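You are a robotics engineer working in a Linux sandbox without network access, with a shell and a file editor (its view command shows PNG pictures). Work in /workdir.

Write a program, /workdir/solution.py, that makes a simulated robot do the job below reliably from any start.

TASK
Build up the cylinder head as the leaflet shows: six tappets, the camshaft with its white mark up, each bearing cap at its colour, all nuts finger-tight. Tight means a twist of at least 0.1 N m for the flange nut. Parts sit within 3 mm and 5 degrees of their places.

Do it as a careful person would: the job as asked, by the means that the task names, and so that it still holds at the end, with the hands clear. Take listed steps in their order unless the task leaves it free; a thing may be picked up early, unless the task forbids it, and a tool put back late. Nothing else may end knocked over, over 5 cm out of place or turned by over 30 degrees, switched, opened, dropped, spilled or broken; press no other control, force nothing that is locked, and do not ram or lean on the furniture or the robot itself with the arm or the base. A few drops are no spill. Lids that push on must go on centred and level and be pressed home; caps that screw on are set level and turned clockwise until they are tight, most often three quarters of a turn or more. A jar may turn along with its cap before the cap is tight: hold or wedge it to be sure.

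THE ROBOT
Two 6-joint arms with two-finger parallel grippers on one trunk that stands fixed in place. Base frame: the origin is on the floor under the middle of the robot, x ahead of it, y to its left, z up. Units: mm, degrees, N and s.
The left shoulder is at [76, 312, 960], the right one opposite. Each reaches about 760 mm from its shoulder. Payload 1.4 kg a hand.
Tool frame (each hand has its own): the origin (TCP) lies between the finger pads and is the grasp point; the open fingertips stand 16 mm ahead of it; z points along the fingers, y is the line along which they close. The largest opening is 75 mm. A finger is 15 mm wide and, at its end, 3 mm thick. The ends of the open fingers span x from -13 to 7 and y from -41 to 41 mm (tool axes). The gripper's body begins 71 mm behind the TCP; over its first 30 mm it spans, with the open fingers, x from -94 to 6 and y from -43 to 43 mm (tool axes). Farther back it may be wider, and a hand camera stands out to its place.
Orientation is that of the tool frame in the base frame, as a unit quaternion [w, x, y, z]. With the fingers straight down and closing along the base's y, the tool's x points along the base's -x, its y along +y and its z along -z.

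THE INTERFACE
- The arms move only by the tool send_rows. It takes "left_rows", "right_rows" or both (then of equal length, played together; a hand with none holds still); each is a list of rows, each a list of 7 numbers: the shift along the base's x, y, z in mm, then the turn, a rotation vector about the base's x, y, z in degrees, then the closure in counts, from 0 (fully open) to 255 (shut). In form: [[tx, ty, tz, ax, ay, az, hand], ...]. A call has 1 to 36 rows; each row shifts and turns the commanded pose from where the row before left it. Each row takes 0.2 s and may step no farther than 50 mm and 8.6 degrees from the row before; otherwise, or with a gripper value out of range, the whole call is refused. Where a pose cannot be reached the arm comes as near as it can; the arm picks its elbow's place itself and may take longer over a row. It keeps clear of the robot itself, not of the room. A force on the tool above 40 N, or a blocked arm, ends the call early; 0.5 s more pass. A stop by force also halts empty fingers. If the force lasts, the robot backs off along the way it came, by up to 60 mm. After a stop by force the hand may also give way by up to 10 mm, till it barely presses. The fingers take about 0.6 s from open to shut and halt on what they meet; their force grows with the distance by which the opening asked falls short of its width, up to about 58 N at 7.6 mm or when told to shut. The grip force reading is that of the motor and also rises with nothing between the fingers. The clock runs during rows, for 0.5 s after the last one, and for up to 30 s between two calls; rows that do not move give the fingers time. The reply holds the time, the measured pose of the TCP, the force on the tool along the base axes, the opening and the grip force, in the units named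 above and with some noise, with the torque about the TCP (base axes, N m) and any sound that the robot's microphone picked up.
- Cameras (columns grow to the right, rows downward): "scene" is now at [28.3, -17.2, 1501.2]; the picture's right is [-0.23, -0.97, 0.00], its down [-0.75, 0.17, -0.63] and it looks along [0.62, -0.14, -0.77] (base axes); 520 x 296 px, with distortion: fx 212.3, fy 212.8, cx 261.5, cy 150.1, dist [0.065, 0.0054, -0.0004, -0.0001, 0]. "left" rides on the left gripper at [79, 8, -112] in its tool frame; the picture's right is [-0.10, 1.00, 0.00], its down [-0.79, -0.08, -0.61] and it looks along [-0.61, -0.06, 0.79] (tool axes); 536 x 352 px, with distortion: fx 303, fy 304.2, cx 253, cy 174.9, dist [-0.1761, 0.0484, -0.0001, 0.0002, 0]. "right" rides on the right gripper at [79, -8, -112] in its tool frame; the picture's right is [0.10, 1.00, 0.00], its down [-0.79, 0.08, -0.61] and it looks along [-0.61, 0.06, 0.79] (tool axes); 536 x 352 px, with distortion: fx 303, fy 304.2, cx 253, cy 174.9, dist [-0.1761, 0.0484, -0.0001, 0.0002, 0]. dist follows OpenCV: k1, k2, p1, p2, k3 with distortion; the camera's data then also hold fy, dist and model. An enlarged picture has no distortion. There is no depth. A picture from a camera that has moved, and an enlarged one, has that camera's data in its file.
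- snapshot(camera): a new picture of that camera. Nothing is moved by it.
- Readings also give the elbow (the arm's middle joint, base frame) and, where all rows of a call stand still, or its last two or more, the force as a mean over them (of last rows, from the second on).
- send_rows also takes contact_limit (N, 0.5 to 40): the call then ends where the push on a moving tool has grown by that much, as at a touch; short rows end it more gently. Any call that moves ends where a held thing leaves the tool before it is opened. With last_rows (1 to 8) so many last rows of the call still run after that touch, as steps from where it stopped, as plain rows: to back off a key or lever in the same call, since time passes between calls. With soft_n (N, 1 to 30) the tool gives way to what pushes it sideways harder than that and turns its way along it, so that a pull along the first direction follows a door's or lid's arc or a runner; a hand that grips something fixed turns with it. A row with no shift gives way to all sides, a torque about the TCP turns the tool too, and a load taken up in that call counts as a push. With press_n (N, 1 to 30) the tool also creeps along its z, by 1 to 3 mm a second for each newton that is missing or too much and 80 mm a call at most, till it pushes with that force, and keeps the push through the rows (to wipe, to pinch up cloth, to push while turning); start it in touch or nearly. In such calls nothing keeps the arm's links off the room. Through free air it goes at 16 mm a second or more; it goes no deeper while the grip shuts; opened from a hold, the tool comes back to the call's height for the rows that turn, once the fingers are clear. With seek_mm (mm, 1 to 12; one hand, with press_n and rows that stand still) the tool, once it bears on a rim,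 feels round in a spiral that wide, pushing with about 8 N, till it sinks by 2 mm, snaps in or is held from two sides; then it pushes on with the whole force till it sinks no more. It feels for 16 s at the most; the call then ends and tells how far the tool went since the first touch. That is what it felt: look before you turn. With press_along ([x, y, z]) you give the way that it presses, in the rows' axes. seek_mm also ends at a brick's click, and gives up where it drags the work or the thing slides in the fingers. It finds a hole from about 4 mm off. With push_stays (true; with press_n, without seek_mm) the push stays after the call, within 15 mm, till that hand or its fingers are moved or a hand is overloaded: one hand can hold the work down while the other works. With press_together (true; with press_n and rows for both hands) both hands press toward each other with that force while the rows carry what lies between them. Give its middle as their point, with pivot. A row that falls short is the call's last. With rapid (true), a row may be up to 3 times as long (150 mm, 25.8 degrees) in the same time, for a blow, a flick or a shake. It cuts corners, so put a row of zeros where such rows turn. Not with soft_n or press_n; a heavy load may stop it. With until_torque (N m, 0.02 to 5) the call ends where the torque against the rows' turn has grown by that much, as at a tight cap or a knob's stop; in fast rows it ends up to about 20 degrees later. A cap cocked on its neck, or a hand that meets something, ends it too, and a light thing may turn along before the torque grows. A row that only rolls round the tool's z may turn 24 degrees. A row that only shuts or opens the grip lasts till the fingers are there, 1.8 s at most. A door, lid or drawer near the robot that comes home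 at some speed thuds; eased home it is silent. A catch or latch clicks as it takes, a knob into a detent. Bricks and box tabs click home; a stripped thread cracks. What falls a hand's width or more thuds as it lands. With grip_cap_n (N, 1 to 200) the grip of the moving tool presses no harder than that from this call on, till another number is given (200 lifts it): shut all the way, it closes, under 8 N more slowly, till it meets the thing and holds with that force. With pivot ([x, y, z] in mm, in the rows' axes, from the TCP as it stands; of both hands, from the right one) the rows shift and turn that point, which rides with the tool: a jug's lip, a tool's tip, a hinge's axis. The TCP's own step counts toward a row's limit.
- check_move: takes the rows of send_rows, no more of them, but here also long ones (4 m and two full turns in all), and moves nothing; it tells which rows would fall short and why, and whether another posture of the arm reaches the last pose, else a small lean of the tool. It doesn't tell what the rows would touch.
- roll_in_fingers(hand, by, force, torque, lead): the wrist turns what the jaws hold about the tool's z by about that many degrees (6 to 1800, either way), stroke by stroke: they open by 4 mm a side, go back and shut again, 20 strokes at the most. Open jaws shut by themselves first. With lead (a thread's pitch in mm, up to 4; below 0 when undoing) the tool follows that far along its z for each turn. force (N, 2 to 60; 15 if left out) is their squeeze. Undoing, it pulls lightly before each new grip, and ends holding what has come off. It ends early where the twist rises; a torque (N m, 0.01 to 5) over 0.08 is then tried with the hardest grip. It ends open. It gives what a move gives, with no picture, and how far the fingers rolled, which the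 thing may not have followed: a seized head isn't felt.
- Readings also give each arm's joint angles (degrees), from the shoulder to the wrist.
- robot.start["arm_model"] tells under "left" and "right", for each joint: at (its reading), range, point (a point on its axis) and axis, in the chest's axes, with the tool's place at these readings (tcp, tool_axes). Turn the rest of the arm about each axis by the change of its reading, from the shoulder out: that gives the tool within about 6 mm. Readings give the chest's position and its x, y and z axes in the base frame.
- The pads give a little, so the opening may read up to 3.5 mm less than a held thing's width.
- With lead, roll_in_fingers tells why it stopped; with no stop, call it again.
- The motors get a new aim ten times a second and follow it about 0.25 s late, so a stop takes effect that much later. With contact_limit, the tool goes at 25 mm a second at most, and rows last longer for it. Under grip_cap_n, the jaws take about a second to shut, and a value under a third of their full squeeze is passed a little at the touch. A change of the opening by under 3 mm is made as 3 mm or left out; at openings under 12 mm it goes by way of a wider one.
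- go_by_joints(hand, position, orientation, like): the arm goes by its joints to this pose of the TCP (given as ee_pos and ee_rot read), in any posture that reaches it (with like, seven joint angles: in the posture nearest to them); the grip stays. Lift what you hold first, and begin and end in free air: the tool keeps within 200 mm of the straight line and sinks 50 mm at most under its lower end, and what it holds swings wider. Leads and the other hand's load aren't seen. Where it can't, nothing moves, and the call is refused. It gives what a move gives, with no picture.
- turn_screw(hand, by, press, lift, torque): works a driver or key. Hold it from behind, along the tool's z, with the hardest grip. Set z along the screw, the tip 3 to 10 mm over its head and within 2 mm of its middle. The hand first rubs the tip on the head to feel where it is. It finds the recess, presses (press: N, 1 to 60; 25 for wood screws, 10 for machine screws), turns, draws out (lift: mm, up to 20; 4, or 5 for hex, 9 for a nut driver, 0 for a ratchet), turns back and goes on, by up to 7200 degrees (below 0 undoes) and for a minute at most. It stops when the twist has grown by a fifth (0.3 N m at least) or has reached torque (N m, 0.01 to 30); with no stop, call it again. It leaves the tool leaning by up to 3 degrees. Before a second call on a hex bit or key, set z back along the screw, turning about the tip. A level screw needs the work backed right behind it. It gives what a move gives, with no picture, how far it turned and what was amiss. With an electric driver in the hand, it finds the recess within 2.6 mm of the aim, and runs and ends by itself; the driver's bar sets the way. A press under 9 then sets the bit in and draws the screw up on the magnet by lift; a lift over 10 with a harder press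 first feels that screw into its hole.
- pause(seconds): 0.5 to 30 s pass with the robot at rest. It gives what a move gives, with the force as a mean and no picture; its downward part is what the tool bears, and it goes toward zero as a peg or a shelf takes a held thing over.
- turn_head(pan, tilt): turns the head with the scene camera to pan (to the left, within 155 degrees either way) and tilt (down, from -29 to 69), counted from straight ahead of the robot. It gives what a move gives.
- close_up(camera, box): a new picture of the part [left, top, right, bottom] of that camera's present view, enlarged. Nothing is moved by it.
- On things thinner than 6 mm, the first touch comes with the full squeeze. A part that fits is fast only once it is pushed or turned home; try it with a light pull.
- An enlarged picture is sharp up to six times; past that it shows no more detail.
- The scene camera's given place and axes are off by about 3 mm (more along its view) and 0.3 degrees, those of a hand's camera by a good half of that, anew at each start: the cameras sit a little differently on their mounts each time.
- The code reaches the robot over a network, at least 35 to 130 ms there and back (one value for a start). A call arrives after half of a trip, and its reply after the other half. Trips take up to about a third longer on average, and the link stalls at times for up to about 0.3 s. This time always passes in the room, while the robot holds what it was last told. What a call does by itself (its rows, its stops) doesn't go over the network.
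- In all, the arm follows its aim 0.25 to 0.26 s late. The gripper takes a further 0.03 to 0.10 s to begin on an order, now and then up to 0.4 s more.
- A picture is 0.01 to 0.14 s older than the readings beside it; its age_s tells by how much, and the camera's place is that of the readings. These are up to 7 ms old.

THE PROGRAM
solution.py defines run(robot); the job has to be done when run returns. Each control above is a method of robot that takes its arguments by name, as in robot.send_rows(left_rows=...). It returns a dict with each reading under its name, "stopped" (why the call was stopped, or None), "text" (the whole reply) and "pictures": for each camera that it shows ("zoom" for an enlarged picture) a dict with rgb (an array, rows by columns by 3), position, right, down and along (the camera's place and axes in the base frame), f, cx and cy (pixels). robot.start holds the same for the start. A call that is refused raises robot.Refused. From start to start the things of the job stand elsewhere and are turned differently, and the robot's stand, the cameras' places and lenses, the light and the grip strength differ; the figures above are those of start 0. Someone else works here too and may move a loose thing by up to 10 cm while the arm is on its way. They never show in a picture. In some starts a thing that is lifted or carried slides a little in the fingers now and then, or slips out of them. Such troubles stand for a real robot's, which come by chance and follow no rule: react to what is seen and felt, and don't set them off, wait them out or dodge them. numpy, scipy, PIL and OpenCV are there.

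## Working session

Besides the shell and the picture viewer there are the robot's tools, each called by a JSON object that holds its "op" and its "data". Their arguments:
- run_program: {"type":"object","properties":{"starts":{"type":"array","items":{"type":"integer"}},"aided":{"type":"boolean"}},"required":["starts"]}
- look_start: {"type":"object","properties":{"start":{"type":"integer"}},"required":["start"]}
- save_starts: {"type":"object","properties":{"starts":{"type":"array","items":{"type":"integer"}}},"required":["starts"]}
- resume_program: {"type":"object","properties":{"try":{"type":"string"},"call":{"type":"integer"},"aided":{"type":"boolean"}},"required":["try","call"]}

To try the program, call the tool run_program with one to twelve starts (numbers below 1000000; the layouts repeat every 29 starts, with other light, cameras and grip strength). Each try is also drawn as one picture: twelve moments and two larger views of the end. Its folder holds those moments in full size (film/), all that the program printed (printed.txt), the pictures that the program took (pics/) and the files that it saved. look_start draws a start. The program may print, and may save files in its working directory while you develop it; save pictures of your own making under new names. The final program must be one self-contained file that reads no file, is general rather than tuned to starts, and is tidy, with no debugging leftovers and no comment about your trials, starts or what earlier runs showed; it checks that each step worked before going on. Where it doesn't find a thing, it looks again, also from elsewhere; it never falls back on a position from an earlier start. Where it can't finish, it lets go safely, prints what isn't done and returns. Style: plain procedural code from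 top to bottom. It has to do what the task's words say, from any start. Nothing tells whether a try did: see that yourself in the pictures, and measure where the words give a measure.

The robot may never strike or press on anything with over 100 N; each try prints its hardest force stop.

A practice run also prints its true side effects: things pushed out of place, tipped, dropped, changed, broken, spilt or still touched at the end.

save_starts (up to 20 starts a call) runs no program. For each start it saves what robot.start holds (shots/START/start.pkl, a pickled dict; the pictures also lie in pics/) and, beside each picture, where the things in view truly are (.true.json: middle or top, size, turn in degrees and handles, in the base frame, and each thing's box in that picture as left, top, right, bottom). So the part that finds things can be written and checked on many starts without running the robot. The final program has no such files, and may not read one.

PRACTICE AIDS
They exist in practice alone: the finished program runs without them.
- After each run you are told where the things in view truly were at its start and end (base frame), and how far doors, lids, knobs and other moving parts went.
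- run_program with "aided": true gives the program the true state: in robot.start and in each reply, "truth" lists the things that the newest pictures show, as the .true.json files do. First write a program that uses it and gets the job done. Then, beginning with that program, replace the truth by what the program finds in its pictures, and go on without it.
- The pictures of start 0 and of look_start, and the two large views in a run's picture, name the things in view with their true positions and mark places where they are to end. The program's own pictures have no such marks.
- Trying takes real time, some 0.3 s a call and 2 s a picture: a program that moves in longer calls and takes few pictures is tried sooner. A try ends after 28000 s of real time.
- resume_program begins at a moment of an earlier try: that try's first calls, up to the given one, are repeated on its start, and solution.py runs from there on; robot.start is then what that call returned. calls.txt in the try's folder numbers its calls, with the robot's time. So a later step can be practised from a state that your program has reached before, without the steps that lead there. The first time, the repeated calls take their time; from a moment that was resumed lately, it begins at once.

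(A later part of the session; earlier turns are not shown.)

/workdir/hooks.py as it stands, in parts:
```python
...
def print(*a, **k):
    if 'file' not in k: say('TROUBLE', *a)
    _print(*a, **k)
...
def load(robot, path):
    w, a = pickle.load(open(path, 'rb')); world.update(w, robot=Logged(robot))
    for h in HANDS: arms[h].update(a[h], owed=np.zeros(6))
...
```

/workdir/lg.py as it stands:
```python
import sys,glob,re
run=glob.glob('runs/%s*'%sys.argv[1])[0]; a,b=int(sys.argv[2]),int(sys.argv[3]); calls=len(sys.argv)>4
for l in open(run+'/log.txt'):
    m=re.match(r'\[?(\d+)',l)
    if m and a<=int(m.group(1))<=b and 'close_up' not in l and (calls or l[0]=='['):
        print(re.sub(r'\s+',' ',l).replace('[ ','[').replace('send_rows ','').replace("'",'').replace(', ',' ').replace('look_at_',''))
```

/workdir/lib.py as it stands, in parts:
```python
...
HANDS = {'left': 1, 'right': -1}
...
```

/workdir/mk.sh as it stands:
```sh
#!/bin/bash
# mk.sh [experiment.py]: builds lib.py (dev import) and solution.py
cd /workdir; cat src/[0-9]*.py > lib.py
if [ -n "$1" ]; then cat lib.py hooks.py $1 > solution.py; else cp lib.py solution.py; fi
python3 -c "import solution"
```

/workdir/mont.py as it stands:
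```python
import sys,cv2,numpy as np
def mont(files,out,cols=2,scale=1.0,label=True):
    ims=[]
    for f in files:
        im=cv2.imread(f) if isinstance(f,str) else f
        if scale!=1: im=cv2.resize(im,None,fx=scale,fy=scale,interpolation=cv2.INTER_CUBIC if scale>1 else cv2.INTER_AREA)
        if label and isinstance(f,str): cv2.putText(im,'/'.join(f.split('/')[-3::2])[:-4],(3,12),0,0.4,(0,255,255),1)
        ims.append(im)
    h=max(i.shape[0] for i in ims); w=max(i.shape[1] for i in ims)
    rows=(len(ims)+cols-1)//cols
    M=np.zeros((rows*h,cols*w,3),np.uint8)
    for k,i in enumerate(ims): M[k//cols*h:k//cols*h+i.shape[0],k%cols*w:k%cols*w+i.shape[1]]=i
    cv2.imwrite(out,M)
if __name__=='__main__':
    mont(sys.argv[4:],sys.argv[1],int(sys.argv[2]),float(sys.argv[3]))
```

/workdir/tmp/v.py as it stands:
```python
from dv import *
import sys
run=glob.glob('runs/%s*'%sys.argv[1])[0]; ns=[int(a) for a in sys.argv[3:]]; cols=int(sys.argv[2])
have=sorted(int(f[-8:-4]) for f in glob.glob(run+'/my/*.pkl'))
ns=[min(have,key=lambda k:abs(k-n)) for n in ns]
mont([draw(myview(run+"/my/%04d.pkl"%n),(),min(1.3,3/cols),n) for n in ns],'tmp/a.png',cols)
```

```bash
cd /workdir && rm -rf tmp/src_063 && cp -r src tmp/src_063 && ./mk.sh exp_0.py && mkdir -p tmp/bg && cp lib.py tmp/bg/ && (nohup env E=0,3 PYTHONPATH=/workdir nice python3 tmp/r.py $(seq 0 28) > tmp/feas63.txt 2>&1 &)
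```

```text
(no output)
```

{"op": "run_program", "data": {"starts": [246,254,259,232,238,247,253,235]}}

```text
start 246: the program ran to its end; ended at 2790 s after 1211 calls; force stops 0; side effects: none; picture: runs/063_start246/film.png
truly, at the start (base frame, mm): bucket tappet middle [343.0, 122.0, 752.0], turned -131.0 degrees; bucket tappet middle [411.0, 224.0, 752.0], turned 131.0 degrees; bucket tappet middle [305.0, 179.0, 752.0], turned -142.0 degrees; bucket tappet middle [516.0, 187.0, 752.0], turned 79.0 degrees; bucket tappet middle [668.0, 99.0, 752.0], turned -165.0 degrees; bucket tappet middle [588.0, 241.0, 752.0], turned -59.0 degrees; camshaft middle [301.0, -360.0, 775.0], turned -104.0 degrees; red-marked bearing cap middle [439.0, -390.0, 749.0], turned -158.0 degrees; yellow-marked bearing cap middle [516.0, -345.0, 749.0], turned 152.0 degrees; blue-marked bearing cap middle [613.0, -260.0, 749.0], turned 31.0 degrees; flange nut middle [416.0, 174.0, 745.0], turned 72.0 degrees; flange nut middle [282.0, 85.0, 745.0], turned -179.0 degrees; flange nut middle [253.0, 172.0, 745.0], turned -61.0 degrees; flange nut middle [348.0, 32.0, 745.0], turned -62.0 degrees; flange nut middle [464.0, 241.0, 745.0], turned 14.0 degrees; flange nut middle [372.0, 286.0, 745.0], turned 119.0 degrees
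truly, at the end (base frame, mm): bucket tappet middle [475.0, 10.0, 828.0], turned 0.0 degrees; bucket tappet middle [475.0, -110.0, 828.0], turned 2.0 degrees; bucket tappet middle [475.0, -70.0, 828.0], turned -100.0 degrees; bucket tappet middle [475.0, -30.0, 828.0], turned -30.0 degrees; bucket tappet middle [475.0, -150.0, 828.0], turned -40.0 degrees; bucket tappet middle [475.0, 50.0, 828.0], turned -128.0 degrees; camshaft middle [475.0, -37.0, 855.0], turned -90.0 degrees; red-marked bearing cap middle [475.0, 30.0, 864.0], turned -89.0 degrees; yellow-marked bearing cap middle [475.0, -50.0, 864.0], turned 90.0 degrees; blue-marked bearing cap middle [475.0, -130.0, 864.0], turned 90.0 degrees; flange nut middle [451.0, 30.0, 879.0], turned -11.0 degrees; flange nut middle [499.0, -50.0, 879.0], turned 118.0 degrees; flange nut middle [499.0, -130.0, 879.0], turned -131.0 degrees; flange nut middle [451.0, -50.0, 879.0], turned -116.0 degrees; flange nut middle [499.0, 30.0, 879.0], turned 60.0 degrees; flange nut middle [451.0, -130.0, 879.0], turned 139.0 degrees
At the tappet: the tappet has slipped out
The head is built up and all nuts are tight.

start 254: the program ran to its end; ended at 2769 s after 1267 calls; force stops 0; side effects: none; picture: runs/063_start254/film.png
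truly, at the start (base frame, mm): bucket tappet middle [451.0, 192.0, 752.0], turned 42.0 degrees; bucket tappet middle [436.0, 248.0, 752.0], turned -58.0 degrees; bucket tappet middle [466.0, 326.0, 752.0], turned -142.0 degrees; bucket tappet middle [545.0, 206.0, 752.0], turned 158.0 degrees; bucket tappet middle [549.0, 270.0, 752.0], turned -77.0 degrees; bucket tappet middle [593.0, 354.0, 752.0], turned -56.0 degrees; camshaft middle [360.0, -175.0, 775.0], turned -99.0 degrees; red-marked bearing cap middle [610.0, -351.0, 749.0], turned -35.0 degrees; yellow-marked bearing cap middle [503.0, -317.0, 749.0], turned -4.0 degrees; flange nut middle [324.0, 144.0, 745.0], turned -29.0 degrees; flange nut middle [320.0, 255.0, 745.0], turned 154.0 degrees; flange nut middle [339.0, 327.0, 745.0], turned -6.0 degrees; flange nut middle [298.0, 36.0, 745.0], turned -62.0 degrees; flange nut middle [496.0, 244.0, 745.0], turned 45.0 degrees; flange nut middle [338.0, 215.0, 745.0], turned -7.0 degrees; camshaft cradle middle [358.0, -189.0, 757.0], turned -99.0 degrees
truly, at the end (base frame, mm): bucket tappet middle [525.0, -20.0, 828.0], turned 71.0 degrees; bucket tappet middle [525.0, -60.0, 828.0], turned -160.0 degrees; bucket tappet middle [525.0, 60.0, 828.0], turned 103.0 degrees; bucket tappet middle [525.0, -100.0, 828.0], turned -95.0 degrees; bucket tappet middle [525.0, 20.0, 828.0], turned -137.0 degrees; bucket tappet middle [525.0, 100.0, 828.0], turned -136.0 degrees; camshaft middle [525.0, 13.0, 855.0], turned -90.0 degrees; red-marked bearing cap middle [525.0, 80.0, 864.0], turned -89.0 degrees; yellow-marked bearing cap middle [525.0, 0.0, 864.0], turned -90.0 degrees; blue-marked bearing cap middle [525.0, -81.0, 864.0], turned 90.0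 degrees; flange nut middle [549.0, 80.0, 879.0], turned 49.0 degrees; flange nut middle [501.0, -80.0, 879.0], turned 42.0 degrees; flange nut middle [501.0, 80.0, 879.0], turned -89.0 degrees; flange nut middle [501.0, 0.0, 879.0], turned -5.0 degrees; flange nut middle [549.0, 0.0, 879.0], turned 63.0 degrees; flange nut middle [549.0, -80.0, 879.0], turned -100.0 degrees
The head is built up and all nuts are tight.

start 259: the program ran to its end; ended at 2743 s after 1227 calls; force stops 0; side effects: none; picture: runs/063_start259/film.png
truly, at the start (base frame, mm): bucket tappet middle [401.0, 236.0, 752.0], turned -126.0 degrees; bucket tappet middle [625.0, 258.0, 752.0], turned -119.0 degrees; bucket tappet middle [394.0, 321.0, 752.0], turned -120.0 degrees; bucket tappet middle [513.0, 288.0, 752.0], turned -169.0 degrees; bucket tappet middle [548.0, 345.0, 752.0], turned -58.0 degrees; bucket tappet middle [489.0, 419.0, 752.0], turned -14.0 degrees; camshaft middle [336.0, -234.0, 775.0], turned -103.0 degrees; red-marked bearing cap middle [562.0, -260.0, 749.0], turned -31.0 degrees; yellow-marked bearing cap middle [560.0, -401.0, 749.0], turned 4.0 degrees; blue-marked bearing cap middle [575.0, -182.0, 749.0], turned 128.0 degrees; flange nut middle [300.0, 21.0, 745.0], turned 86.0 degrees; flange nut middle [349.0, 272.0, 745.0], turned 86.0 degrees; flange nut middle [287.0, 307.0, 745.0], turned 5.0 degrees; flange nut middle [358.0, 72.0, 745.0], turned 75.0 degrees; flange nut middle [325.0, 164.0, 745.0], turned -78.0 degrees; flange nut middle [454.0, 314.0, 745.0], turned 120.0 degrees
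truly, at the end (base frame, mm): bucket tappet middle [525.0, 150.0, 828.0], turned 62.0 degrees; bucket tappet middle [525.0, -50.0, 828.0], turned -46.0 degrees; bucket tappet middle [525.0, 110.0, 828.0], turned 147.0 degrees; bucket tappet middle [525.0, -10.0, 828.0], turned -180.0 degrees; bucket tappet middle [525.0, 70.0, 828.0], turned 172.0 degrees; bucket tappet middle [525.0, 30.0, 828.0], turned 84.0 degrees; camshaft middle [525.0, 63.0, 855.0], turned -90.0 degrees; red-marked bearing cap middle [525.0, 130.0, 864.0], turned 90.0 degrees; yellow-marked bearing cap middle [524.0, 50.0, 864.0], turned 90.0 degrees; blue-marked bearing cap middle [525.0, -30.0, 864.0], turned 89.0 degrees; flange nut middle [549.0, 130.0, 879.0], turned -171.0 degrees; flange nut middle [549.0, -30.0, 879.0], turned 113.0 degrees; flange nut middle [501.0, -30.0, 879.0], turned 43.0 degrees; flange nut middle [501.0, 50.0, 879.0], turned 109.0 degrees; flange nut middle [501.0, 130.0, 879.0], turned -7.0 degrees; flange nut middle [549.0, 50.0, 879.0], turned 114.0 degrees
At the tappet: the tappet has slipped out
The head is built up and all nuts are tight.

start 232: the program ran to its end; ended at 1845 s after 1030 calls; force stops 0; side effects: tappet on the floor; picture: runs/063_start232/film.png
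truly, at the start (base frame, mm): bucket tappet middle [530.0, 177.0, 752.0], turned 26.0 degrees; bucket tappet middle [591.0, 195.0, 752.0], turned -96.0 degrees; bucket tappet middle [507.0, 381.0, 752.0], turned -110.0 degrees; bucket tappet middle [704.0, 173.0, 752.0], turned 15.0 degrees; bucket tappet middle [646.0, 196.0, 752.0], turned 131.0 degrees; bucket tappet middle [603.0, 290.0, 752.0], turned -96.0 degrees; camshaft middle [429.0, -342.0, 775.0], turned -94.0 degrees; red-marked bearing cap middle [542.0, -425.0, 749.0], turned 129.0 degrees; blue-marked bearing cap middle [561.0, -317.0, 749.0], turned 53.0 degrees; flange nut middle [492.0, 103.0, 745.0], turned -146.0 degrees; flange nut middle [402.0, 340.0, 745.0], turned 18.0 degrees; flange nut middle [461.0, 249.0, 745.0], turned 62.0 degrees; flange nut middle [398.0, 93.0, 745.0], turned 1.0 degrees; flange nut middle [435.0, 205.0, 745.0], turned 135.0 degrees; flange nut middle [486.0, 298.0, 745.0], turned 30.0 degrees; camshaft cradle middle [428.0, -356.0, 757.0], turned -94.0 degrees
truly, at the end (base frame, mm): bucket tappet middle [625.0, -30.0, 828.0], turned -123.0 degrees; bucket tappet middle [302.0, -302.0, 12.0], turned -107.0 degrees; bucket tappet middle [625.0, -70.0, 828.0], turned 47.0 degrees; bucket tappet middle [625.0, 50.0, 828.0], turned 84.0 degrees; bucket tappet middle [625.0, 10.0, 828.0], turned -153.0 degrees; camshaft middle [429.0, -342.0, 775.0], turned -94.0 degrees; red-marked bearing cap middle [542.0, -425.0, 749.0], turned 129.0 degrees; yellow-marked bearing cap middle [755.0, -303.0, 749.0], turned -129.0 degrees; blue-marked bearing cap middle [561.0, -317.0, 749.0], turned 53.0 degrees; flange nut middle [492.0, 103.0, 745.0], turned -146.0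 degrees; flange nut middle [402.0, 340.0, 745.0], turned 18.0 degrees; flange nut middle [398.0, 93.0, 745.0], turned 1.0 degrees; flange nut middle [435.0, 205.0, 745.0], turned 135.0 degrees; camshaft cradle middle [428.0, -356.0, 757.0], turned -94.0 degrees
At the tappet: the tappet sits askew in the fingers
At the tappet: the tappet sits askew in the fingers
At the tappet: the tappet does not go in
At the tappet: no tappet is to be found
At the tappet: no tappet is to be found
At the tappet: no tappet is to be found
Giving up: the tappet could not be fitted
Not done: the tappet at (0, -60) on the head
Not done: the tappet at (0, -100) on the head
Not done: the camshaft at (0, 0) on the head
Not done: the red cap at (0, 80) on the head
Not done: the yellow cap at (0, 0) on the head
Not done: the blue cap at (0, -80) on the head
Not done: the nut at (24, 0) on the head
Not done: the nut at (-24, 0) on the head
Not done: the nut at (24, 80) on the head
Not done: the nut at (-24, 80) on the head
Not done: the nut at (24, -80) on the head
Not done: the nut at (-24, -80) on the head

start 238: the program ran to its end; ended at 2910 s after 1395 calls; force stops 0; side effects: none; picture: runs/063_start238/film.png
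truly, at the start (base frame, mm): bucket tappet middle [451.0, 193.0, 752.0], turned 149.0 degrees; bucket tappet middle [562.0, 229.0, 752.0], turned -88.0 degrees; bucket tappet middle [552.0, 309.0, 752.0], turned 32.0 degrees; bucket tappet middle [678.0, 215.0, 752.0], turned -63.0 degrees; bucket tappet middle [508.0, 209.0, 752.0], turned -64.0 degrees; bucket tappet middle [588.0, 379.0, 752.0], turned -109.0 degrees; camshaft middle [359.0, -151.0, 775.0], turned -95.0 degrees; red-marked bearing cap middle [515.0, -256.0, 749.0], turned 107.0 degrees; yellow-marked bearing cap middle [746.0, -396.0, 749.0], turned 127.0 degrees; blue-marked bearing cap middle [618.0, -226.0, 749.0], turned 126.0 degrees; flange nut middle [350.0, 167.0, 745.0], turned -79.0 degrees; flange nut middle [382.0, 204.0, 745.0], turned -88.0 degrees; flange nut middle [342.0, 218.0, 745.0], turned -37.0 degrees; flange nut middle [406.0, 65.0, 745.0], turned -103.0 degrees; flange nut middle [457.0, 242.0, 745.0], turned -28.0 degrees; flange nut middle [526.0, 354.0, 745.0], turned -153.0 degrees
truly, at the end (base frame, mm): bucket tappet middle [575.0, -20.0, 828.0], turned 171.0 degrees; bucket tappet middle [575.0, -60.0, 828.0], turned -104.0 degrees; bucket tappet middle [575.0, 60.0, 828.0], turned -30.0 degrees; bucket tappet middle [575.0, -100.0, 828.0], turned -81.0 degrees; bucket tappet middle [575.0, 20.0, 828.0], turned -154.0 degrees; bucket tappet middle [575.0, 100.0, 828.0], turned 169.0 degrees; camshaft middle [575.0, 13.0, 855.0], turned -90.0 degrees; red-marked bearing cap middle [575.0, 80.0, 864.0], turned -90.0 degrees; yellow-marked bearing cap middle [575.0, 0.0, 864.0], turned 90.0 degrees; blue-marked bearing cap middle [575.0, -80.0, 864.0],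 turned 90.0 degrees; flange nut middle [551.0, 80.0, 879.0], turned -139.0 degrees; flange nut middle [551.0, -80.0, 879.0], turned -139.0 degrees; flange nut middle [599.0, -80.0, 879.0], turned -67.0 degrees; flange nut middle [551.0, 0.0, 879.0], turned -68.0 degrees; flange nut middle [599.0, 80.0, 879.0], turned 12.0 degrees; flange nut middle [599.0, 0.0, 879.0], turned -152.0 degrees
At the tappet: the tappet has slipped out
At the tappet: the tappet is not where it was
At the tappet: the tappet has slipped out
The head is built up and all nuts are tight.

start 247: the program ran to its end; ended at 3176 s after 1554 calls; force stops 1, the hardest at 40 N; side effects: none; picture: runs/063_start247/film.png
truly, at the start (base frame, mm): bucket tappet middle [391.0, 153.0, 752.0], turned 29.0 degrees; bucket tappet middle [540.0, 218.0, 752.0], turned 93.0 degrees; bucket tappet middle [358.0, 374.0, 752.0], turned -136.0 degrees; bucket tappet middle [594.0, 204.0, 752.0], turned 43.0 degrees; bucket tappet middle [688.0, 273.0, 752.0], turned -14.0 degrees; bucket tappet middle [506.0, 296.0, 752.0], turned 178.0 degrees; camshaft middle [393.0, -293.0, 775.0], turned -99.0 degrees; red-marked bearing cap middle [758.0, -303.0, 749.0], turned -131.0 degrees; yellow-marked bearing cap middle [608.0, -359.0, 749.0], turned -103.0 degrees; blue-marked bearing cap middle [505.0, -302.0, 749.0], turned -128.0 degrees; flange nut middle [386.0, 257.0, 745.0], turned -154.0 degrees; flange nut middle [359.0, 316.0, 745.0], turned 91.0 degrees; flange nut middle [457.0, 385.0, 745.0], turned -73.0 degrees; flange nut middle [393.0, 66.0, 745.0], turned 143.0 degrees; flange nut middle [452.0, 184.0, 745.0], turned -173.0 degrees; flange nut middle [546.0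, 337.0, 745.0], turned 92.0 degrees
truly, at the end (base frame, mm): bucket tappet middle [575.0, 10.0, 828.0], turned 28.0 degrees; bucket tappet middle [575.0, 50.0, 828.0], turned 46.0 degrees; bucket tappet middle [575.0, -110.0, 828.0], turned 138.0 degrees; bucket tappet middle [575.0, -30.0, 828.0], turned -18.0 degrees; bucket tappet middle [575.0, -150.0, 828.0], turned 57.0 degrees; bucket tappet middle [575.0, -70.0, 828.0], turned -153.0 degrees; camshaft middle [575.0, -37.0, 855.0], turned -90.0 degrees; red-marked bearing cap middle [575.0, 29.0, 864.0], turned 90.0 degrees; yellow-marked bearing cap middle [575.0, -50.0, 864.0], turned -90.0 degrees; blue-marked bearing cap middle [575.0, -130.0, 864.0], turned -90.0 degrees; flange nut middle [551.0, 30.0, 879.0], turned -104.0 degrees; flange nut middle [599.0, -130.0, 879.0], turned -70.0 degrees; flange nut middle [551.0, -130.0, 879.0], turned -110.0 degrees; flange nut middle [599.0, -50.0, 879.0], turned 142.0 degrees; flange nut middle [551.0, -50.0, 879.0], turned 169.0 degrees; flange nut middle [599.0, 30.0, 879.0], turned 92.0 degrees
At the camshaft: the camshaft is not plainly seen over its place
At the camshaft: the camshaft sits askew in the fingers
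At the camshaft: the right arm cannot reach that far
At the nut: the left arm did not get there: stopped in row 1 (left hand): the force on the tool passed its limit at 40 N (the readings are from after the stop); the commanded pose is now the measured one
The head is built up and all nuts are tight.

start 253: the program ran to its end; ended at 2801 s after 1198 calls; force stops 0; side effects: none; picture: runs/063_start253/film.png
truly, at the start (base frame, mm): bucket tappet middle [389.0, 284.0, 752.0], turned -20.0 degrees; bucket tappet middle [458.0, 321.0, 752.0], turned 52.0 degrees; bucket tappet middle [603.0, 323.0, 752.0], turned -55.0 degrees; camshaft middle [349.0, -201.0, 775.0], turned -87.0 degrees; red-marked bearing cap middle [731.0, -112.0, 749.0], turned 65.0 degrees; yellow-marked bearing cap middle [482.0, -188.0, 749.0], turned 12.0 degrees; blue-marked bearing cap middle [555.0, -148.0, 749.0], turned 172.0 degrees; flange nut middle [331.0, 153.0, 745.0], turned -53.0 degrees; flange nut middle [294.0, 332.0, 745.0], turned 13.0 degrees; flange nut middle [400.0, 419.0, 745.0], turned 73.0 degrees; flange nut middle [373.0, 226.0, 745.0], turned 145.0 degrees; flange nut middle [501.0, 470.0, 745.0], turned 88.0 degrees; camshaft cradle middle [350.0, -214.0, 757.0], turned -87.0 degrees
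truly, at the end (base frame, mm): bucket tappet middle [525.0, 160.0, 828.0], turned -150.0 degrees; bucket tappet middle [525.0, 80.0, 828.0], turned 12.0 degrees; bucket tappet middle [525.0, 120.0, 828.0], turned 157.0 degrees; bucket tappet middle [525.0, 200.0, 828.0], turned -14.0 degrees; bucket tappet middle [525.0, 40.0, 828.0], turned -157.0 degrees; bucket tappet middle [525.0, 0.0, 828.0], turned -119.0 degrees; camshaft middle [525.0, 113.0, 855.0], turned -90.0 degrees; red-marked bearing cap middle [525.0, 180.0, 864.0], turned 90.0 degrees; yellow-marked bearing cap middle [525.0, 100.0, 864.0], turned 91.0 degrees; blue-marked bearing cap middle [525.0, 20.0, 864.0], turned 90.0 degrees; flange nut middle [501.0, 180.0, 879.0], turned -107.0 degrees; flange nut middle [501.0, 20.0, 879.0], turned 53.0 degrees; flange nut middle [501.0, 100.0, 879.0], turned 87.0 degrees; flange nut middle [549.0, 180.0, 879.0], turned 78.0 degrees; flange nut middle [549.0, 20.0, 879.0], turned -90.0 degrees; flange nut middle [549.0, 100.0, 879.0], turned 70.0 degrees
The head is built up and all nuts are tight.

start 235: the program ran to its end; ended at 2673 s after 1204 calls; force stops 0; side effects: none; picture: runs/063_start235/film.png
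truly, at the start (base frame, mm): bucket tappet middle [519.0, 222.0, 752.0], turned -104.0 degrees; bucket tappet middle [607.0, 339.0, 752.0], turned 162.0 degrees; bucket tappet middle [399.0, 281.0, 752.0], turned -70.0 degrees; bucket tappet middle [656.0, 236.0, 752.0], turned 109.0 degrees; bucket tappet middle [780.0, 241.0, 752.0], turned -112.0 degrees; bucket tappet middle [431.0, 417.0, 752.0], turned 167.0 degrees; camshaft middle [408.0, -194.0, 775.0], turned -91.0 degrees; red-marked bearing cap middle [630.0, -237.0, 749.0], turned -131.0 degrees; yellow-marked bearing cap middle [540.0, -452.0, 749.0], turned 23.0 degrees; blue-marked bearing cap middle [544.0, -240.0, 749.0], turned -73.0 degrees; flange nut middle [357.0, 277.0, 745.0], turned -105.0 degrees; flange nut middle [311.0, 242.0, 745.0], turned -42.0 degrees; flange nut middle [413.0, 202.0, 745.0], turned 96.0 degrees; flange nut middle [290.0, 327.0, 745.0], turned -155.0 degrees; camshaft cradle middle [408.0, -208.0, 757.0], turned -91.0 degrees
truly, at the end (base frame, mm): bucket tappet middle [525.0, 20.0, 828.0], turned 145.0 degrees; bucket tappet middle [525.0, 100.0, 828.0], turned 70.0 degrees; bucket tappet middle [525.0, -20.0, 828.0], turned -37.0 degrees; bucket tappet middle [525.0, -60.0, 828.0], turned 67.0 degrees; bucket tappet middle [525.0, -100.0, 828.0], turned -47.0 degrees; bucket tappet middle [525.0, 60.0, 828.0], turned 23.0 degrees; camshaft middle [525.0, 13.0, 855.0], turned -90.0 degrees; red-marked bearing cap middle [525.0, 80.0, 864.0], turned 91.0 degrees; yellow-marked bearing cap middle [525.0, -1.0, 864.0], turned 90.0 degrees; blue-marked bearing cap middle [525.0, -81.0, 864.0], turned -90.0 degrees; flange nut middle [501.0, 0.0, 879.0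], turned -110.0 degrees; flange nut middle [501.0, 80.0, 879.0], turned 160.0 degrees; flange nut middle [549.0, -80.0, 879.0], turned -16.0 degrees; flange nut middle [549.0, 80.0, 879.0], turned 141.0 degrees; flange nut middle [549.0, 0.0, 879.0], turned -3.0 degrees; flange nut middle [501.0, -80.0, 879.0], turned -139.0 degrees
At the nut: the nut has slipped out
The head is built up and all nuts are tight.
```

```bash
cd /workdir; cat dig.py | head -20; cat tmp/feas63.txt | grep -c . ; grep FAIL tmp/feas63.txt | cut -c1-420; grep -E "STEP|TROUBLE|route|landing|attitude" runs/063_start232/say.txt | cut -c1-160 | sed -n 1,90p
```

```text
import sys,glob,re
for run in sorted(glob.glob('runs/%s*'%sys.argv[1])):
    print('#',run); line=''; ins=[]
    def flush():
        global line,ins
        if ins: line+=' | nut z '+' '.join(ins) if len(ins)>1 else ' | '+ins[0]
        if line: print(re.sub(r'\s+',' ',line).replace('[ ','[').replace('np.float64',''))
        line='';ins=[]
    nut=False
    for l in open(run+'/say.txt'):
        w=l.split(); 
        if len(w)<2 or not l.startswith('['): continue
        k=w[1]
        if k in('route','stroke_for'): flush(); nut=k=='stroke_for'; line=w[0]+' '+' '.join(w[3:]).replace(' via None','')
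        elif k=='attitude_for': line+=' >az%s s%s '%(w[3],w[5])
        elif k=='land': line+='L'
        elif k=='work_in': line+='w'
        elif k=='put_down': line+=' D'
        elif k=='press_home': line+=' P'
        elif k=='vantage': line+=' V'
11
[34] STEP tappet (0, 100) 39.0
[35] route ===== tappet [ 20. 245.] -> [  0. 100.] left az -20 tilt 55 via None cost 41
[45] attitude_for az -70 sink 7
[69] STEP tappet (0, 60) 98.2
[70] route ===== tappet [-22. 340.] -> [ 0. 60.] left az 10 tilt 45 via None cost 52
[82] attitude_for az -40 sink 1
[111] route none RESCUE
[111] route none
[137] route none RESCUE
[137] route none
[164] route none RESCUE
[164] route ===== tappet [-158.  226.] -> [ 0. 60.] right az 50 tilt 58 via None cost 92
[178] TROUBLE At the tappet: the tappet sits askew in the fingers
[179] landing [-224.2    45.86  -88.  ] lean 0 tilt 58
[202] route none RESCUE
[202] route none
[230] route none RESCUE
[230] route none
[255] route none RESCUE
[255] route none
[278] route none RESCUE
[278] route none
[304] route none RESCUE
[304] route ===== tappet [-103.  274.] -> [ 0. 60.] right az 60 tilt 58 via None cost 97
[324] attitude_for az 60 sink -2
[348] attitude_for az 60 sink -2
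[383] attitude_for az 60 sink -2
[389] TROUBLE At the tappet: the tappet sits askew in the fingers
[390] landing [-224.55   45.31  -87.3 ] lean 3 tilt 55
[403] STEP tappet (0, 20) 704.6
[404] route none RESCUE
[404] route ===== tappet [-223.   49.] -> [ 0. 20.] right az 81 tilt 45 via None cost 51
[420] attitude_for az 50 sink 1
[436] attitude_for az 50 sink -2
[473] STEP tappet (0, -20) 829.4
[474] route none RESCUE
[474] route ===== tappet [ 12. 235.] -> [  0. -20.] left az 10 tilt 50 via [-134.   46.] cost 52
[488] landing [-134.2    45.56  -88.  ] lean 0 tilt 50
[496] route none RESCUE
[496] route ===== tappet [-132.   45.] -> [  0. -20.] right az 10 tilt 50 via None cost 46
[510] attitude_for az 70 sink 4
[528] attitude_for az 70 sink -2
[533] attitude_for az 20 sink 4
[551] attitude_for az 70 sink 1
[604] route none RESCUE
[604] route ===== tappet [-199.  414.] -> [  0. -20.] left az 50 tilt 20 via [-179.  101.] cost 55
[614] landing [-179.01  100.71  -88.  ] lean 0 tilt 19
[622] route none RESCUE
[622] route ===== tappet [-177.  101.] -> [  0. -20.] right az 60 tilt 45 via None cost 48
[643] attitude_for az 50 sink 4
[672] attitude_for az 70 sink 7
[703] attitude_for az 70 sink 7
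[733] attitude_for az 70 sink 7
[760] TROUBLE At the tappet: the tappet does not go in
[761] landing [-224.2    45.86  -88.  ] lean 0 tilt 50
[774] STEP tappet (0, -60) 1459.6
[775] route none RESCUE
[775] route none
[862] TROUBLE At the tappet: no tappet is to be found
[944] TROUBLE At the tappet: no tappet is to be found
[1025] TROUBLE At the tappet: no tappet is to be found
[1030] TROUBLE Giving up: the tappet could not be fitted
[1030] TROUBLE Not done: the tappet at (0, -60) on the head
[1030] TROUBLE Not done: the tappet at (0, -100) on the head
[1030] TROUBLE Not done: the camshaft at (0, 0) on the head
[1030] TROUBLE Not done: the red cap at (0, 80) on the head
[1030] TROUBLE Not done: the yellow cap at (0, 0) on the head
[1030] TROUBLE Not done: the blue cap at (0, -80) on the head
[1030] TROUBLE Not done: the nut at (24, 0) on the head
[1030] TROUBLE Not done: the nut at (-24, 0) on the head
[1030] TROUBLE Not done: the nut at (24, 80) on the head
[1030] TROUBLE Not done: the nut at (-24, 80) on the head
[1030] TROUBLE Not done: the nut at (24, -80) on the head
[1030] TROUBLE Not done: the nut at (-24, -80) on the head
```

```bash
cd /workdir && cat tmp/feas63.txt | cut -c1-330; N=14 ./py dig.py 048_start174; cat > tmp/t36.py <<'EOF'
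from dv import *
for f in sorted(glob.glob('runs/063_start232/states/*')):
    w,a=pickle.load(open(f,'rb'))
    print(f[-8:],*[(h[0],a[h]['errors'][:6].round(1),a[h]['errors'][30:].round(),np.sqrt(np.diag(a[h]['doubt']))[30].round()) for h in HANDS])
EOF
./py tmp/t36.py; ./py lg.py 063_start232 34 112 | cut -c1-170
```

```text
Traceback (most recent call last):
  File "/workdir/tmp/r.py", line 1, in <module>
    from tmp.feas import *
  File "/workdir/tmp/feas.py", line 1, in <module>
    from dv import *
  File "/workdir/dv.py", line 2, in <module>
    import lib; from lib import *
    ^^^^^^^^^^
  File "/workdir/lib.py", line 9, in <module>
    import cv2
ModuleNotFoundError: No module named 'cv2'
# runs/048_start174
[35] tappet [20. 246.] -> [0. 100.] left az -20 tilt 55 cost 39 >az-70 s7 Lw | z-12.6
[72] tappet [-22. 340.] -> [0. 60.] left az 10 tilt 45 cost 51 >az-40 s1 Lw | z-4.7Lw P | z-12.6
[129] tappet [-96. 227.] -> [0. 20.] right az 50 tilt 50 cost 55 >az40 s1 L | z-4.1Lw P | z-11.2
[183] tappet [-118. 430.] -> [0. -20.] left az -20 tilt 30 via [-180. 100.] cost 50 D
[203] tappet [-179. 100.] -> [0. -20.] right az 60 tilt 50 cost 44 >az50 s-2 Lw | z-12.3
[241] tappet [-34. 245.] -> [0. -60.] left az 0 tilt 45 via [-135. 45.] cost 55 D
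[259] tappet [-132. 43.] -> [0. -60.] right az 50 tilt 45 cost 49 >az40 s1 Lw | z-6.6Lw P | z-11.6
[316] tappet [78. 222.] -> [0. -100.] left az -10 tilt 50 via [-135. 45.] cost 46 D
[344] tappet [-134. 43.] -> [0. -100.] right az 60 tilt 55 cost 39 >az70 s7 Lw | z-12.6
[400] camshaft [-198. -305.] -> [0. 0.] right az 86 tilt 30 cost 38 >az0 s7 L | z25.5 [0.5, 0.0, 25.5, -0.1, 0.1, -0.2]
[451] red cap [-83. -375.] -> [0. 80.] right az 39 tilt 38 via [-180. 45.] cost 45 D
[468] red cap [-180. 47.] -> [0. 80.] left az 0 tilt 50 cost 38 >az0 s22 Lw | z26.1
[522] yellow cap [130. -253.] -> [0. 0.] right az -8 tilt 55 via [-136. -10.] cost 56 D
0034.pkl ('l', array([-0.2,  0.6, -0.4,  0.5,  1.2, -3.9]), array([ 5., -6.,  6.]), np.float64(4.0)) ('r', array([-0.1,  0.3, -0.4, -0.4, -0.6,  2.5]), array([ 2., -3.,  5.]), np.float64(4.0))
0069.pkl ('l', array([ 0.2, -0.4, -0.9,  2.3,  1.1, -3.2]), array([ 9., -4., -6.]), np.float64(3.0)) ('r', array([-0.1,  0.3, -0.4, -0.4, -0.6,  2.5]), array([ 2., -3.,  5.]), np.float64(4.0))
0403.pkl ('l', array([-0. , -0.5, -0.8,  2.5,  1.1, -3.5]), array([10., -5., -6.]), np.float64(3.0)) ('r', array([-0.2, -0.9, -0.9,  1.8, -0.8,  2.6]), array([ 7., -3., -9.]), np.float64(3.0))
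0473.pkl ('l', array([ 0. , -0.6, -0.2,  1.9,  1.2, -3.5]), array([ 9., -5., -3.]), np.float64(3.0)) ('r', array([-0.2, -1.2, -0.4,  1.6, -0.7,  2.6]), array([ 8., -2., -9.]), np.float64(3.0))
0774.pkl ('l', array([-0. , -0.7, -0.1,  1.9,  1.2, -3.5]), array([10., -5., -3.]), np.float64(3.0)) ('r', array([-0.3, -1. , -0.3,  1.2, -0.6,  2.4]), array([ 6., -2., -6.]), np.float64(2.0))
[34] STEP tappet (0 100) 39.0 
[35] route ===== tappet [20. 245.] -> [0. 100.] left az -20 tilt 55 via None cost 41 
[39] lie_of tappet 39 [20. 245. -88.] 0.63 1 
[39] look_at True 0.62 [16.89 249.6 -76.39] lean 1 
[41] look_at True 0.71 [15.91 249.51 -76.41] lean 1 
[42] nudge [0. 0. 0. -0.44 0.21 0. ] [0. -0.12 0. -0.5 0.3 0. ] 
[42] settle 0.91 [9.68 251.97 -61.11] 
[43] set_fingers 24.6 
[45] load 0.73 [17.56 0.04 20.58] 
[45] pick [-7.13 0.06 26.1 -0.12 124.23 -0.24] 
[45] attitude_for az -70 sink 7 
[49] load 0.72 [17.72 0.15 20.4 ] 
[50] sight left 18 0.51 [2.1 -2.1 2.6 -0. 0.3 -0.2] chi 9.4 q [13. 60. 46. 35. 43. -34.] 
[50] work 0.51 [2.4 101.54 36.26 -1.17 4.36 0.02] 
[52] load 0.56 [17.72 -0.24 20.43] 
[53] sight left 8 0.51 [-0.5 0.5 -1.7 0.1 0.1 0. ] chi 4.1 q [13. 60. 53. 27. 43. -34.] 
[53] work 0.51 [-1.17 102.17 0.88 -0.96 4.58 0.03] 
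[54] nudge [0. 0. 0. -0.91 -0.71 0. ] [0. 0. -0.23 -0.93 -0.98 0. ] 
[55] nudge [0. 0. 0. 0.36 0.36 0. ] [0. 0.04 0.05 0.02 0.38 0. ] 
[56] nudge [0. 0. 0. 0.28 0. 0. ] [0. -0.05 0.17 -0.1 0. 0. ] 
[57] nudge [0. 0. 0. 0. 0. 0.56] [0. 0. -0.01 -0.02 0. 0.58] 
[57] settle 0.84 [1. 99.48 4.01 -1.82 4.13 -0.01] 
[58] load 0.59 [17.71 0.02 20.47] 
[58] sight left 0 0.51 [0.3 0.3 0.1 0. -0. 0. ] chi 0.7 q [13. 60. 53. 26. 42. -34.] 
[58] work 0.51 [1.55 99.82 4.08 -1.8 4.04 -0.01] 
[58] align True 
[59] land [0.38 100.14 -2.09 -1.66 4.6 0. ] [-0.05 1.63 -0.39 -0.14 -0.19 0.03] 
[60] load 0.44 [17.7 0.01 20.52] 
[60] sight left 0 0.39 [0. 0. 0. -0. 0. -0.] chi 0.0 q [13. 61. 53. 26. 42. -34.] 
[60] work 0.39 [0.38 100.1 -2.11 -1.58 4.56 0. ] 
[61] work_in [0.02 98.71 -9.36 -2.06 4.2 -0.02] [0.09 1.31 0.89 1.46 1.96 -0.24] 
[62] load 0.3 [17.18 -0.13 20.1 ] 
[62] sight left 0 0.4 [0. 0. 0. -0. 0. -0.] chi 0.0 q [13. 61. 55. 24. 42. -34.] 
[62] work 0.4 [-0.08 98.74 -8.69 -1.92 4.13 -0.02] 
[64] let_go 
[69] newly_at [-0.07 100.11 -12.16 -0.61 -1.61 0. ] 
[69] STEP tappet (0 60) 98.2 
[70] route ===== tappet [-22. 340.] -> [0. 60.] left az 10 tilt 45 via None cost 52 
[73] lie_of tappet 73 [-22. 340. -88.] 0.47 179 
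[73] look_at True 0.46 [-17.51 340.35 -76.62] lean 1 
[75] look_at True 0.53 [-17.72 339.91 -76.65] lean 1 
[76] nudge [0. 0. 0. -1.06 -0.71 0. ] [0. -0.11 -0.01 -0.9 -0.78 0. ] 
[76] settle 0.28 [-24.02 338.63 -34.92] 
[78] look_at True 0.66 [-17.47 339.94 -76.89] lean 1 
[79] nudge [0. 0. 0. -0.21 -0.83 0. ] [0. -0.1 -0.03 -0.12 -0.67 0. ] 
[79] settle 0.57 [-23.4 339.35 -55.94] 
[80] set_fingers 24.6 
[82] load 0.66 [18.25 0.01 26.74] 
[82] pick [-5.9 0.11 31.83 -0.1 135.19 -0.25] 
[82] attitude_for az -40 sink 1 
[85] load 0.54 [18.48 -0.02 25.56] 
[86] sight left 18 0.58 [0.3 0.5 0.1 -0. 0.1 0. ] chi 3.9 q [26. 54. 55. 25. 82. -8.] 
[86] work 0.58 [-1.36 63.67 20.16 2.74 -1.84 -0.01] 
[88] load 0.57 [18.31 -0.1 26.56] 
[89] sight left 8 0.56 [0.6 0.8 1.4 0. -0.2 0.2] chi 12.0 q [26. 55. 56. 23. 82. -9.] 
[89] work 0.56 [3.27 61.98 16.35 3.7 -1.95 -0.03] 
[90] nudge [0. 1.14 0. -0.28 -0.94 0. ] [0. 0.81 0.02 -0.57 -1.18 0. ] 
[91] nudge [0. 0.3 0. 0.3 0. -0.84] [0. 0.4 -0.07 0.32 0. -0.9 ] 
[91] settle 0.85 [0.87 59.62 4.46 3.8 -1.21 -0.05] 
[92] load 0.45 [18.28 0.02 26.82] 
[92] sight left 0 0.44 [-0.4 0.2 -0.9 0.1 0.1 0. ] chi 2.1 q [26. 56. 56. 22. 81. -10.] 
[92] work 0.44 [0.63 59.77 3.41 4.17 -0.89 -0.07] 
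[92] align True 
[93] land [-0.15 60.17 -2.51 4.35 -0.5 -0.08] [-0.07 1.35 -0.4 -0.22 0.08 0.05] 
[94] load 0.39 [18.34 -0.08 26.76] 
[94] sight left 0 0.42 [0.4 -0.2 0.9 -0.1 -0.1 0. ] chi 7.7 q [26. 56. 56. 22. 81. -10.] 
[94] work 0.42 [0.16 59.89 -1.58 4.4 -0.38 -0.08] 
[96] let_go 
[101] newly_at None 
[108] recognise {camshaft: [[-198 -305]] cap: [[-83 -375] [-64 -267] [129 -253]] tappet: [[78 223] [-96 227] [-118 430] [-34 245]] nut: [[-139 347] [-133 154] [-164 299] 
```

```bash
cd /workdir && ./py tmp/v.py 063_start232 3 69 94 101 104 107 177 323 388 402; grep -E "newly_at|find_fallen|recognise|let_go|raking" runs/063_start232/say.txt | sed -E "s/'camshaft.*'tappet'/tappet/; s/'nut'.*//" | cut -c1-170 | head -60
```

```text
[13] recognise {tappet: [[78, 223], [-96, 227], [-118, 430], [20, 245], [-34, 245], [-22, 340]], 
[64] let_go
[69] newly_at [ -0.07 100.11 -12.16  -0.61  -1.61   0.  ]
[96] let_go
[101] newly_at None
[108] recognise {tappet: [[78, 223], [-96, 227], [-118, 430], [-34, 245]], 
[111] find_fallen tappet 5 [(0.036, [4.0, 46.0, 10.0]), (0.03, [4.0, 46.0, 10.0]), (0.028, [14.0, 68.0, 10.0]), (0.022, [-2.0, 54.0, 10.0])] [array([-4., 82., 12.])]
[127] newly_at None
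[134] recognise {tappet: [[78, 223], [-96, 227], [-199, 414], [-34, 245]], 
[137] find_fallen tappet 6 [(0.036, [3.0, 46.0, 10.0]), (0.03, [4.0, 46.0, 10.0]), (0.029, [14.0, 68.0, 10.0]), (0.021, [-2.0, 54.0, 10.0])] [array([ 4., 81., 11.])]
[154] newly_at None
[161] recognise {tappet: [[78, 223], [-199, 414], [-158, 226], [-34, 245]], 
[164] find_fallen tappet 6 [(0.036, [4.0, 46.0, 10.0]), (0.03, [4.0, 46.0, 10.0]), (0.028, [14.0, 68.0, 10.0]), (0.021, [-2.0, 71.0, 10.0])] [array([-4., 82., 12.])]
[186] let_go
[191] newly_at None
[198] recognise {tappet: [[78, 223], [-199, 414], [-34, 245], [-213, 53]], 
[202] find_fallen tappet 8 [(0.036, [3.0, 46.0, 10.0]), (0.031, [4.0, 46.0, 10.0]), (0.028, [14.0, 68.0, 10.0]), (0.021, [-2.0, 54.0, 10.0])] [array([-4., 82., 12.])]
[219] newly_at None
[226] recognise {tappet: [[78, 223], [-199, 414], [-272, 2], [-34, 245]], 
[230] find_fallen tappet 7 [(0.036, [4.0, 46.0, 10.0]), (0.031, [4.0, 46.0, 10.0]), (0.029, [14.0, 68.0, 10.0]), (0.021, [-2.0, 54.0, 10.0])] [array([ 4., 81., 11.])]
[245] newly_at None
[252] recognise {tappet: [[78, 223], [-199, 414], [-35, 245]], 
[255] find_fallen tappet 5 [(0.035, [3.0, 46.0, 10.0]), (0.03, [4.0, 46.0, 10.0]), (0.028, [14.0, 68.0, 10.0]), (0.021, [-2.0, 54.0, 10.0])] [array([-4., 82., 12.])]
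[268] newly_at None
[275] recognise {tappet: [[78, 223], [-199, 414], [-103, 274]], 
[278] find_fallen tappet 6 [(0.037, [3.0, 46.0, 10.0]), (0.03, [4.0, 46.0, 10.0]), (0.029, [14.0, 68.0, 10.0]), (0.021, [-2.0, 54.0, 10.0])] [array([ 4., 81., 11.])]
[291] newly_at None
[298] recognise {tappet: [[-103, 274], [-199, 414], [12, 235]], 
[301] find_fallen tappet 6 [(0.036, [4.0, 46.0, 10.0]), (0.031, [4.0, 46.0, 10.0]), (0.029, [14.0, 68.0, 10.0]), (0.021, [-2.0, 54.0, 10.0])] [array([-4., 82., 12.])]
[304] recognise {tappet: [[-103, 274], [-199, 414], [12, 235], [-4, 70]], 
[398] let_go
[403] newly_at [ -0.11  59.78 -13.23   0.59   1.08  -0.  ]
[453] let_go
[458] newly_at [-0.3  20.17 -4.59 -1.94 -9.07  0.  ]
[473] newly_at [ -0.09  20.12 -12.56  -0.42  -1.81  -0.  ]
[496] let_go
[587] let_go
[592] newly_at None
[599] recognise {tappet: [[-199, 414]], 
[601] find_fallen tappet 6 [(0.04, [-2.0, -14.0, 10.0]), (0.036, [-2.0, -16.0, 10.0]), (0.026, [-3.0, -14.0, 10.0]), (0.024, [-2.0, -16.0, 10.0])] [array([ -1., -60.,  12
[604] recognise {tappet: [[-199, 414], [-13, -58]], 
[622] let_go
[769] let_go
[774] newly_at [ -0.13 -20.16 -13.09   0.91   0.94  -0.  ]
[787] newly_at None
[794] recognise {tappet: [], 
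[794] find_fallen tappet 0 [] [array([-227.,  143.,  -83.])]
[798] recognise {tappet: [], 
[798] find_fallen tappet 0 [] [array([-227.,  143.,  -83.])]
[802] recognise {tappet: [], 
[805] find_fallen tappet 3 [(0.864, [-280.0, 174.0, -76.0]), (0.686, [-280.0, 222.0, -76.0]), (0.55, [-280.0, 284.0, -76.0])] [array([-227.,  143.,  -83.])]
[808] recognise {tappet: [], 
[808] find_fallen tappet 0 [] [array([-227.,  143.,  -83.])]
[811] recognise {tappet: [], 
[811] find_fallen tappet 0 [] [array([-227.,  143.,  -83.])]
[817] recognise {tappet: [], 
[819] find_fallen tappet 2 [(0.87, [-280.0, -192.0, -76.0]), (0.4, [-280.0, -293.0, -76.0])] [array([-227.,  143.,  -83.])]
[822] recognise {tappet: [], 
[822] find_fallen tappet 0 [] [array([-227.,  143.,  -83.])]
[826] recognise {tappet: [], 
```

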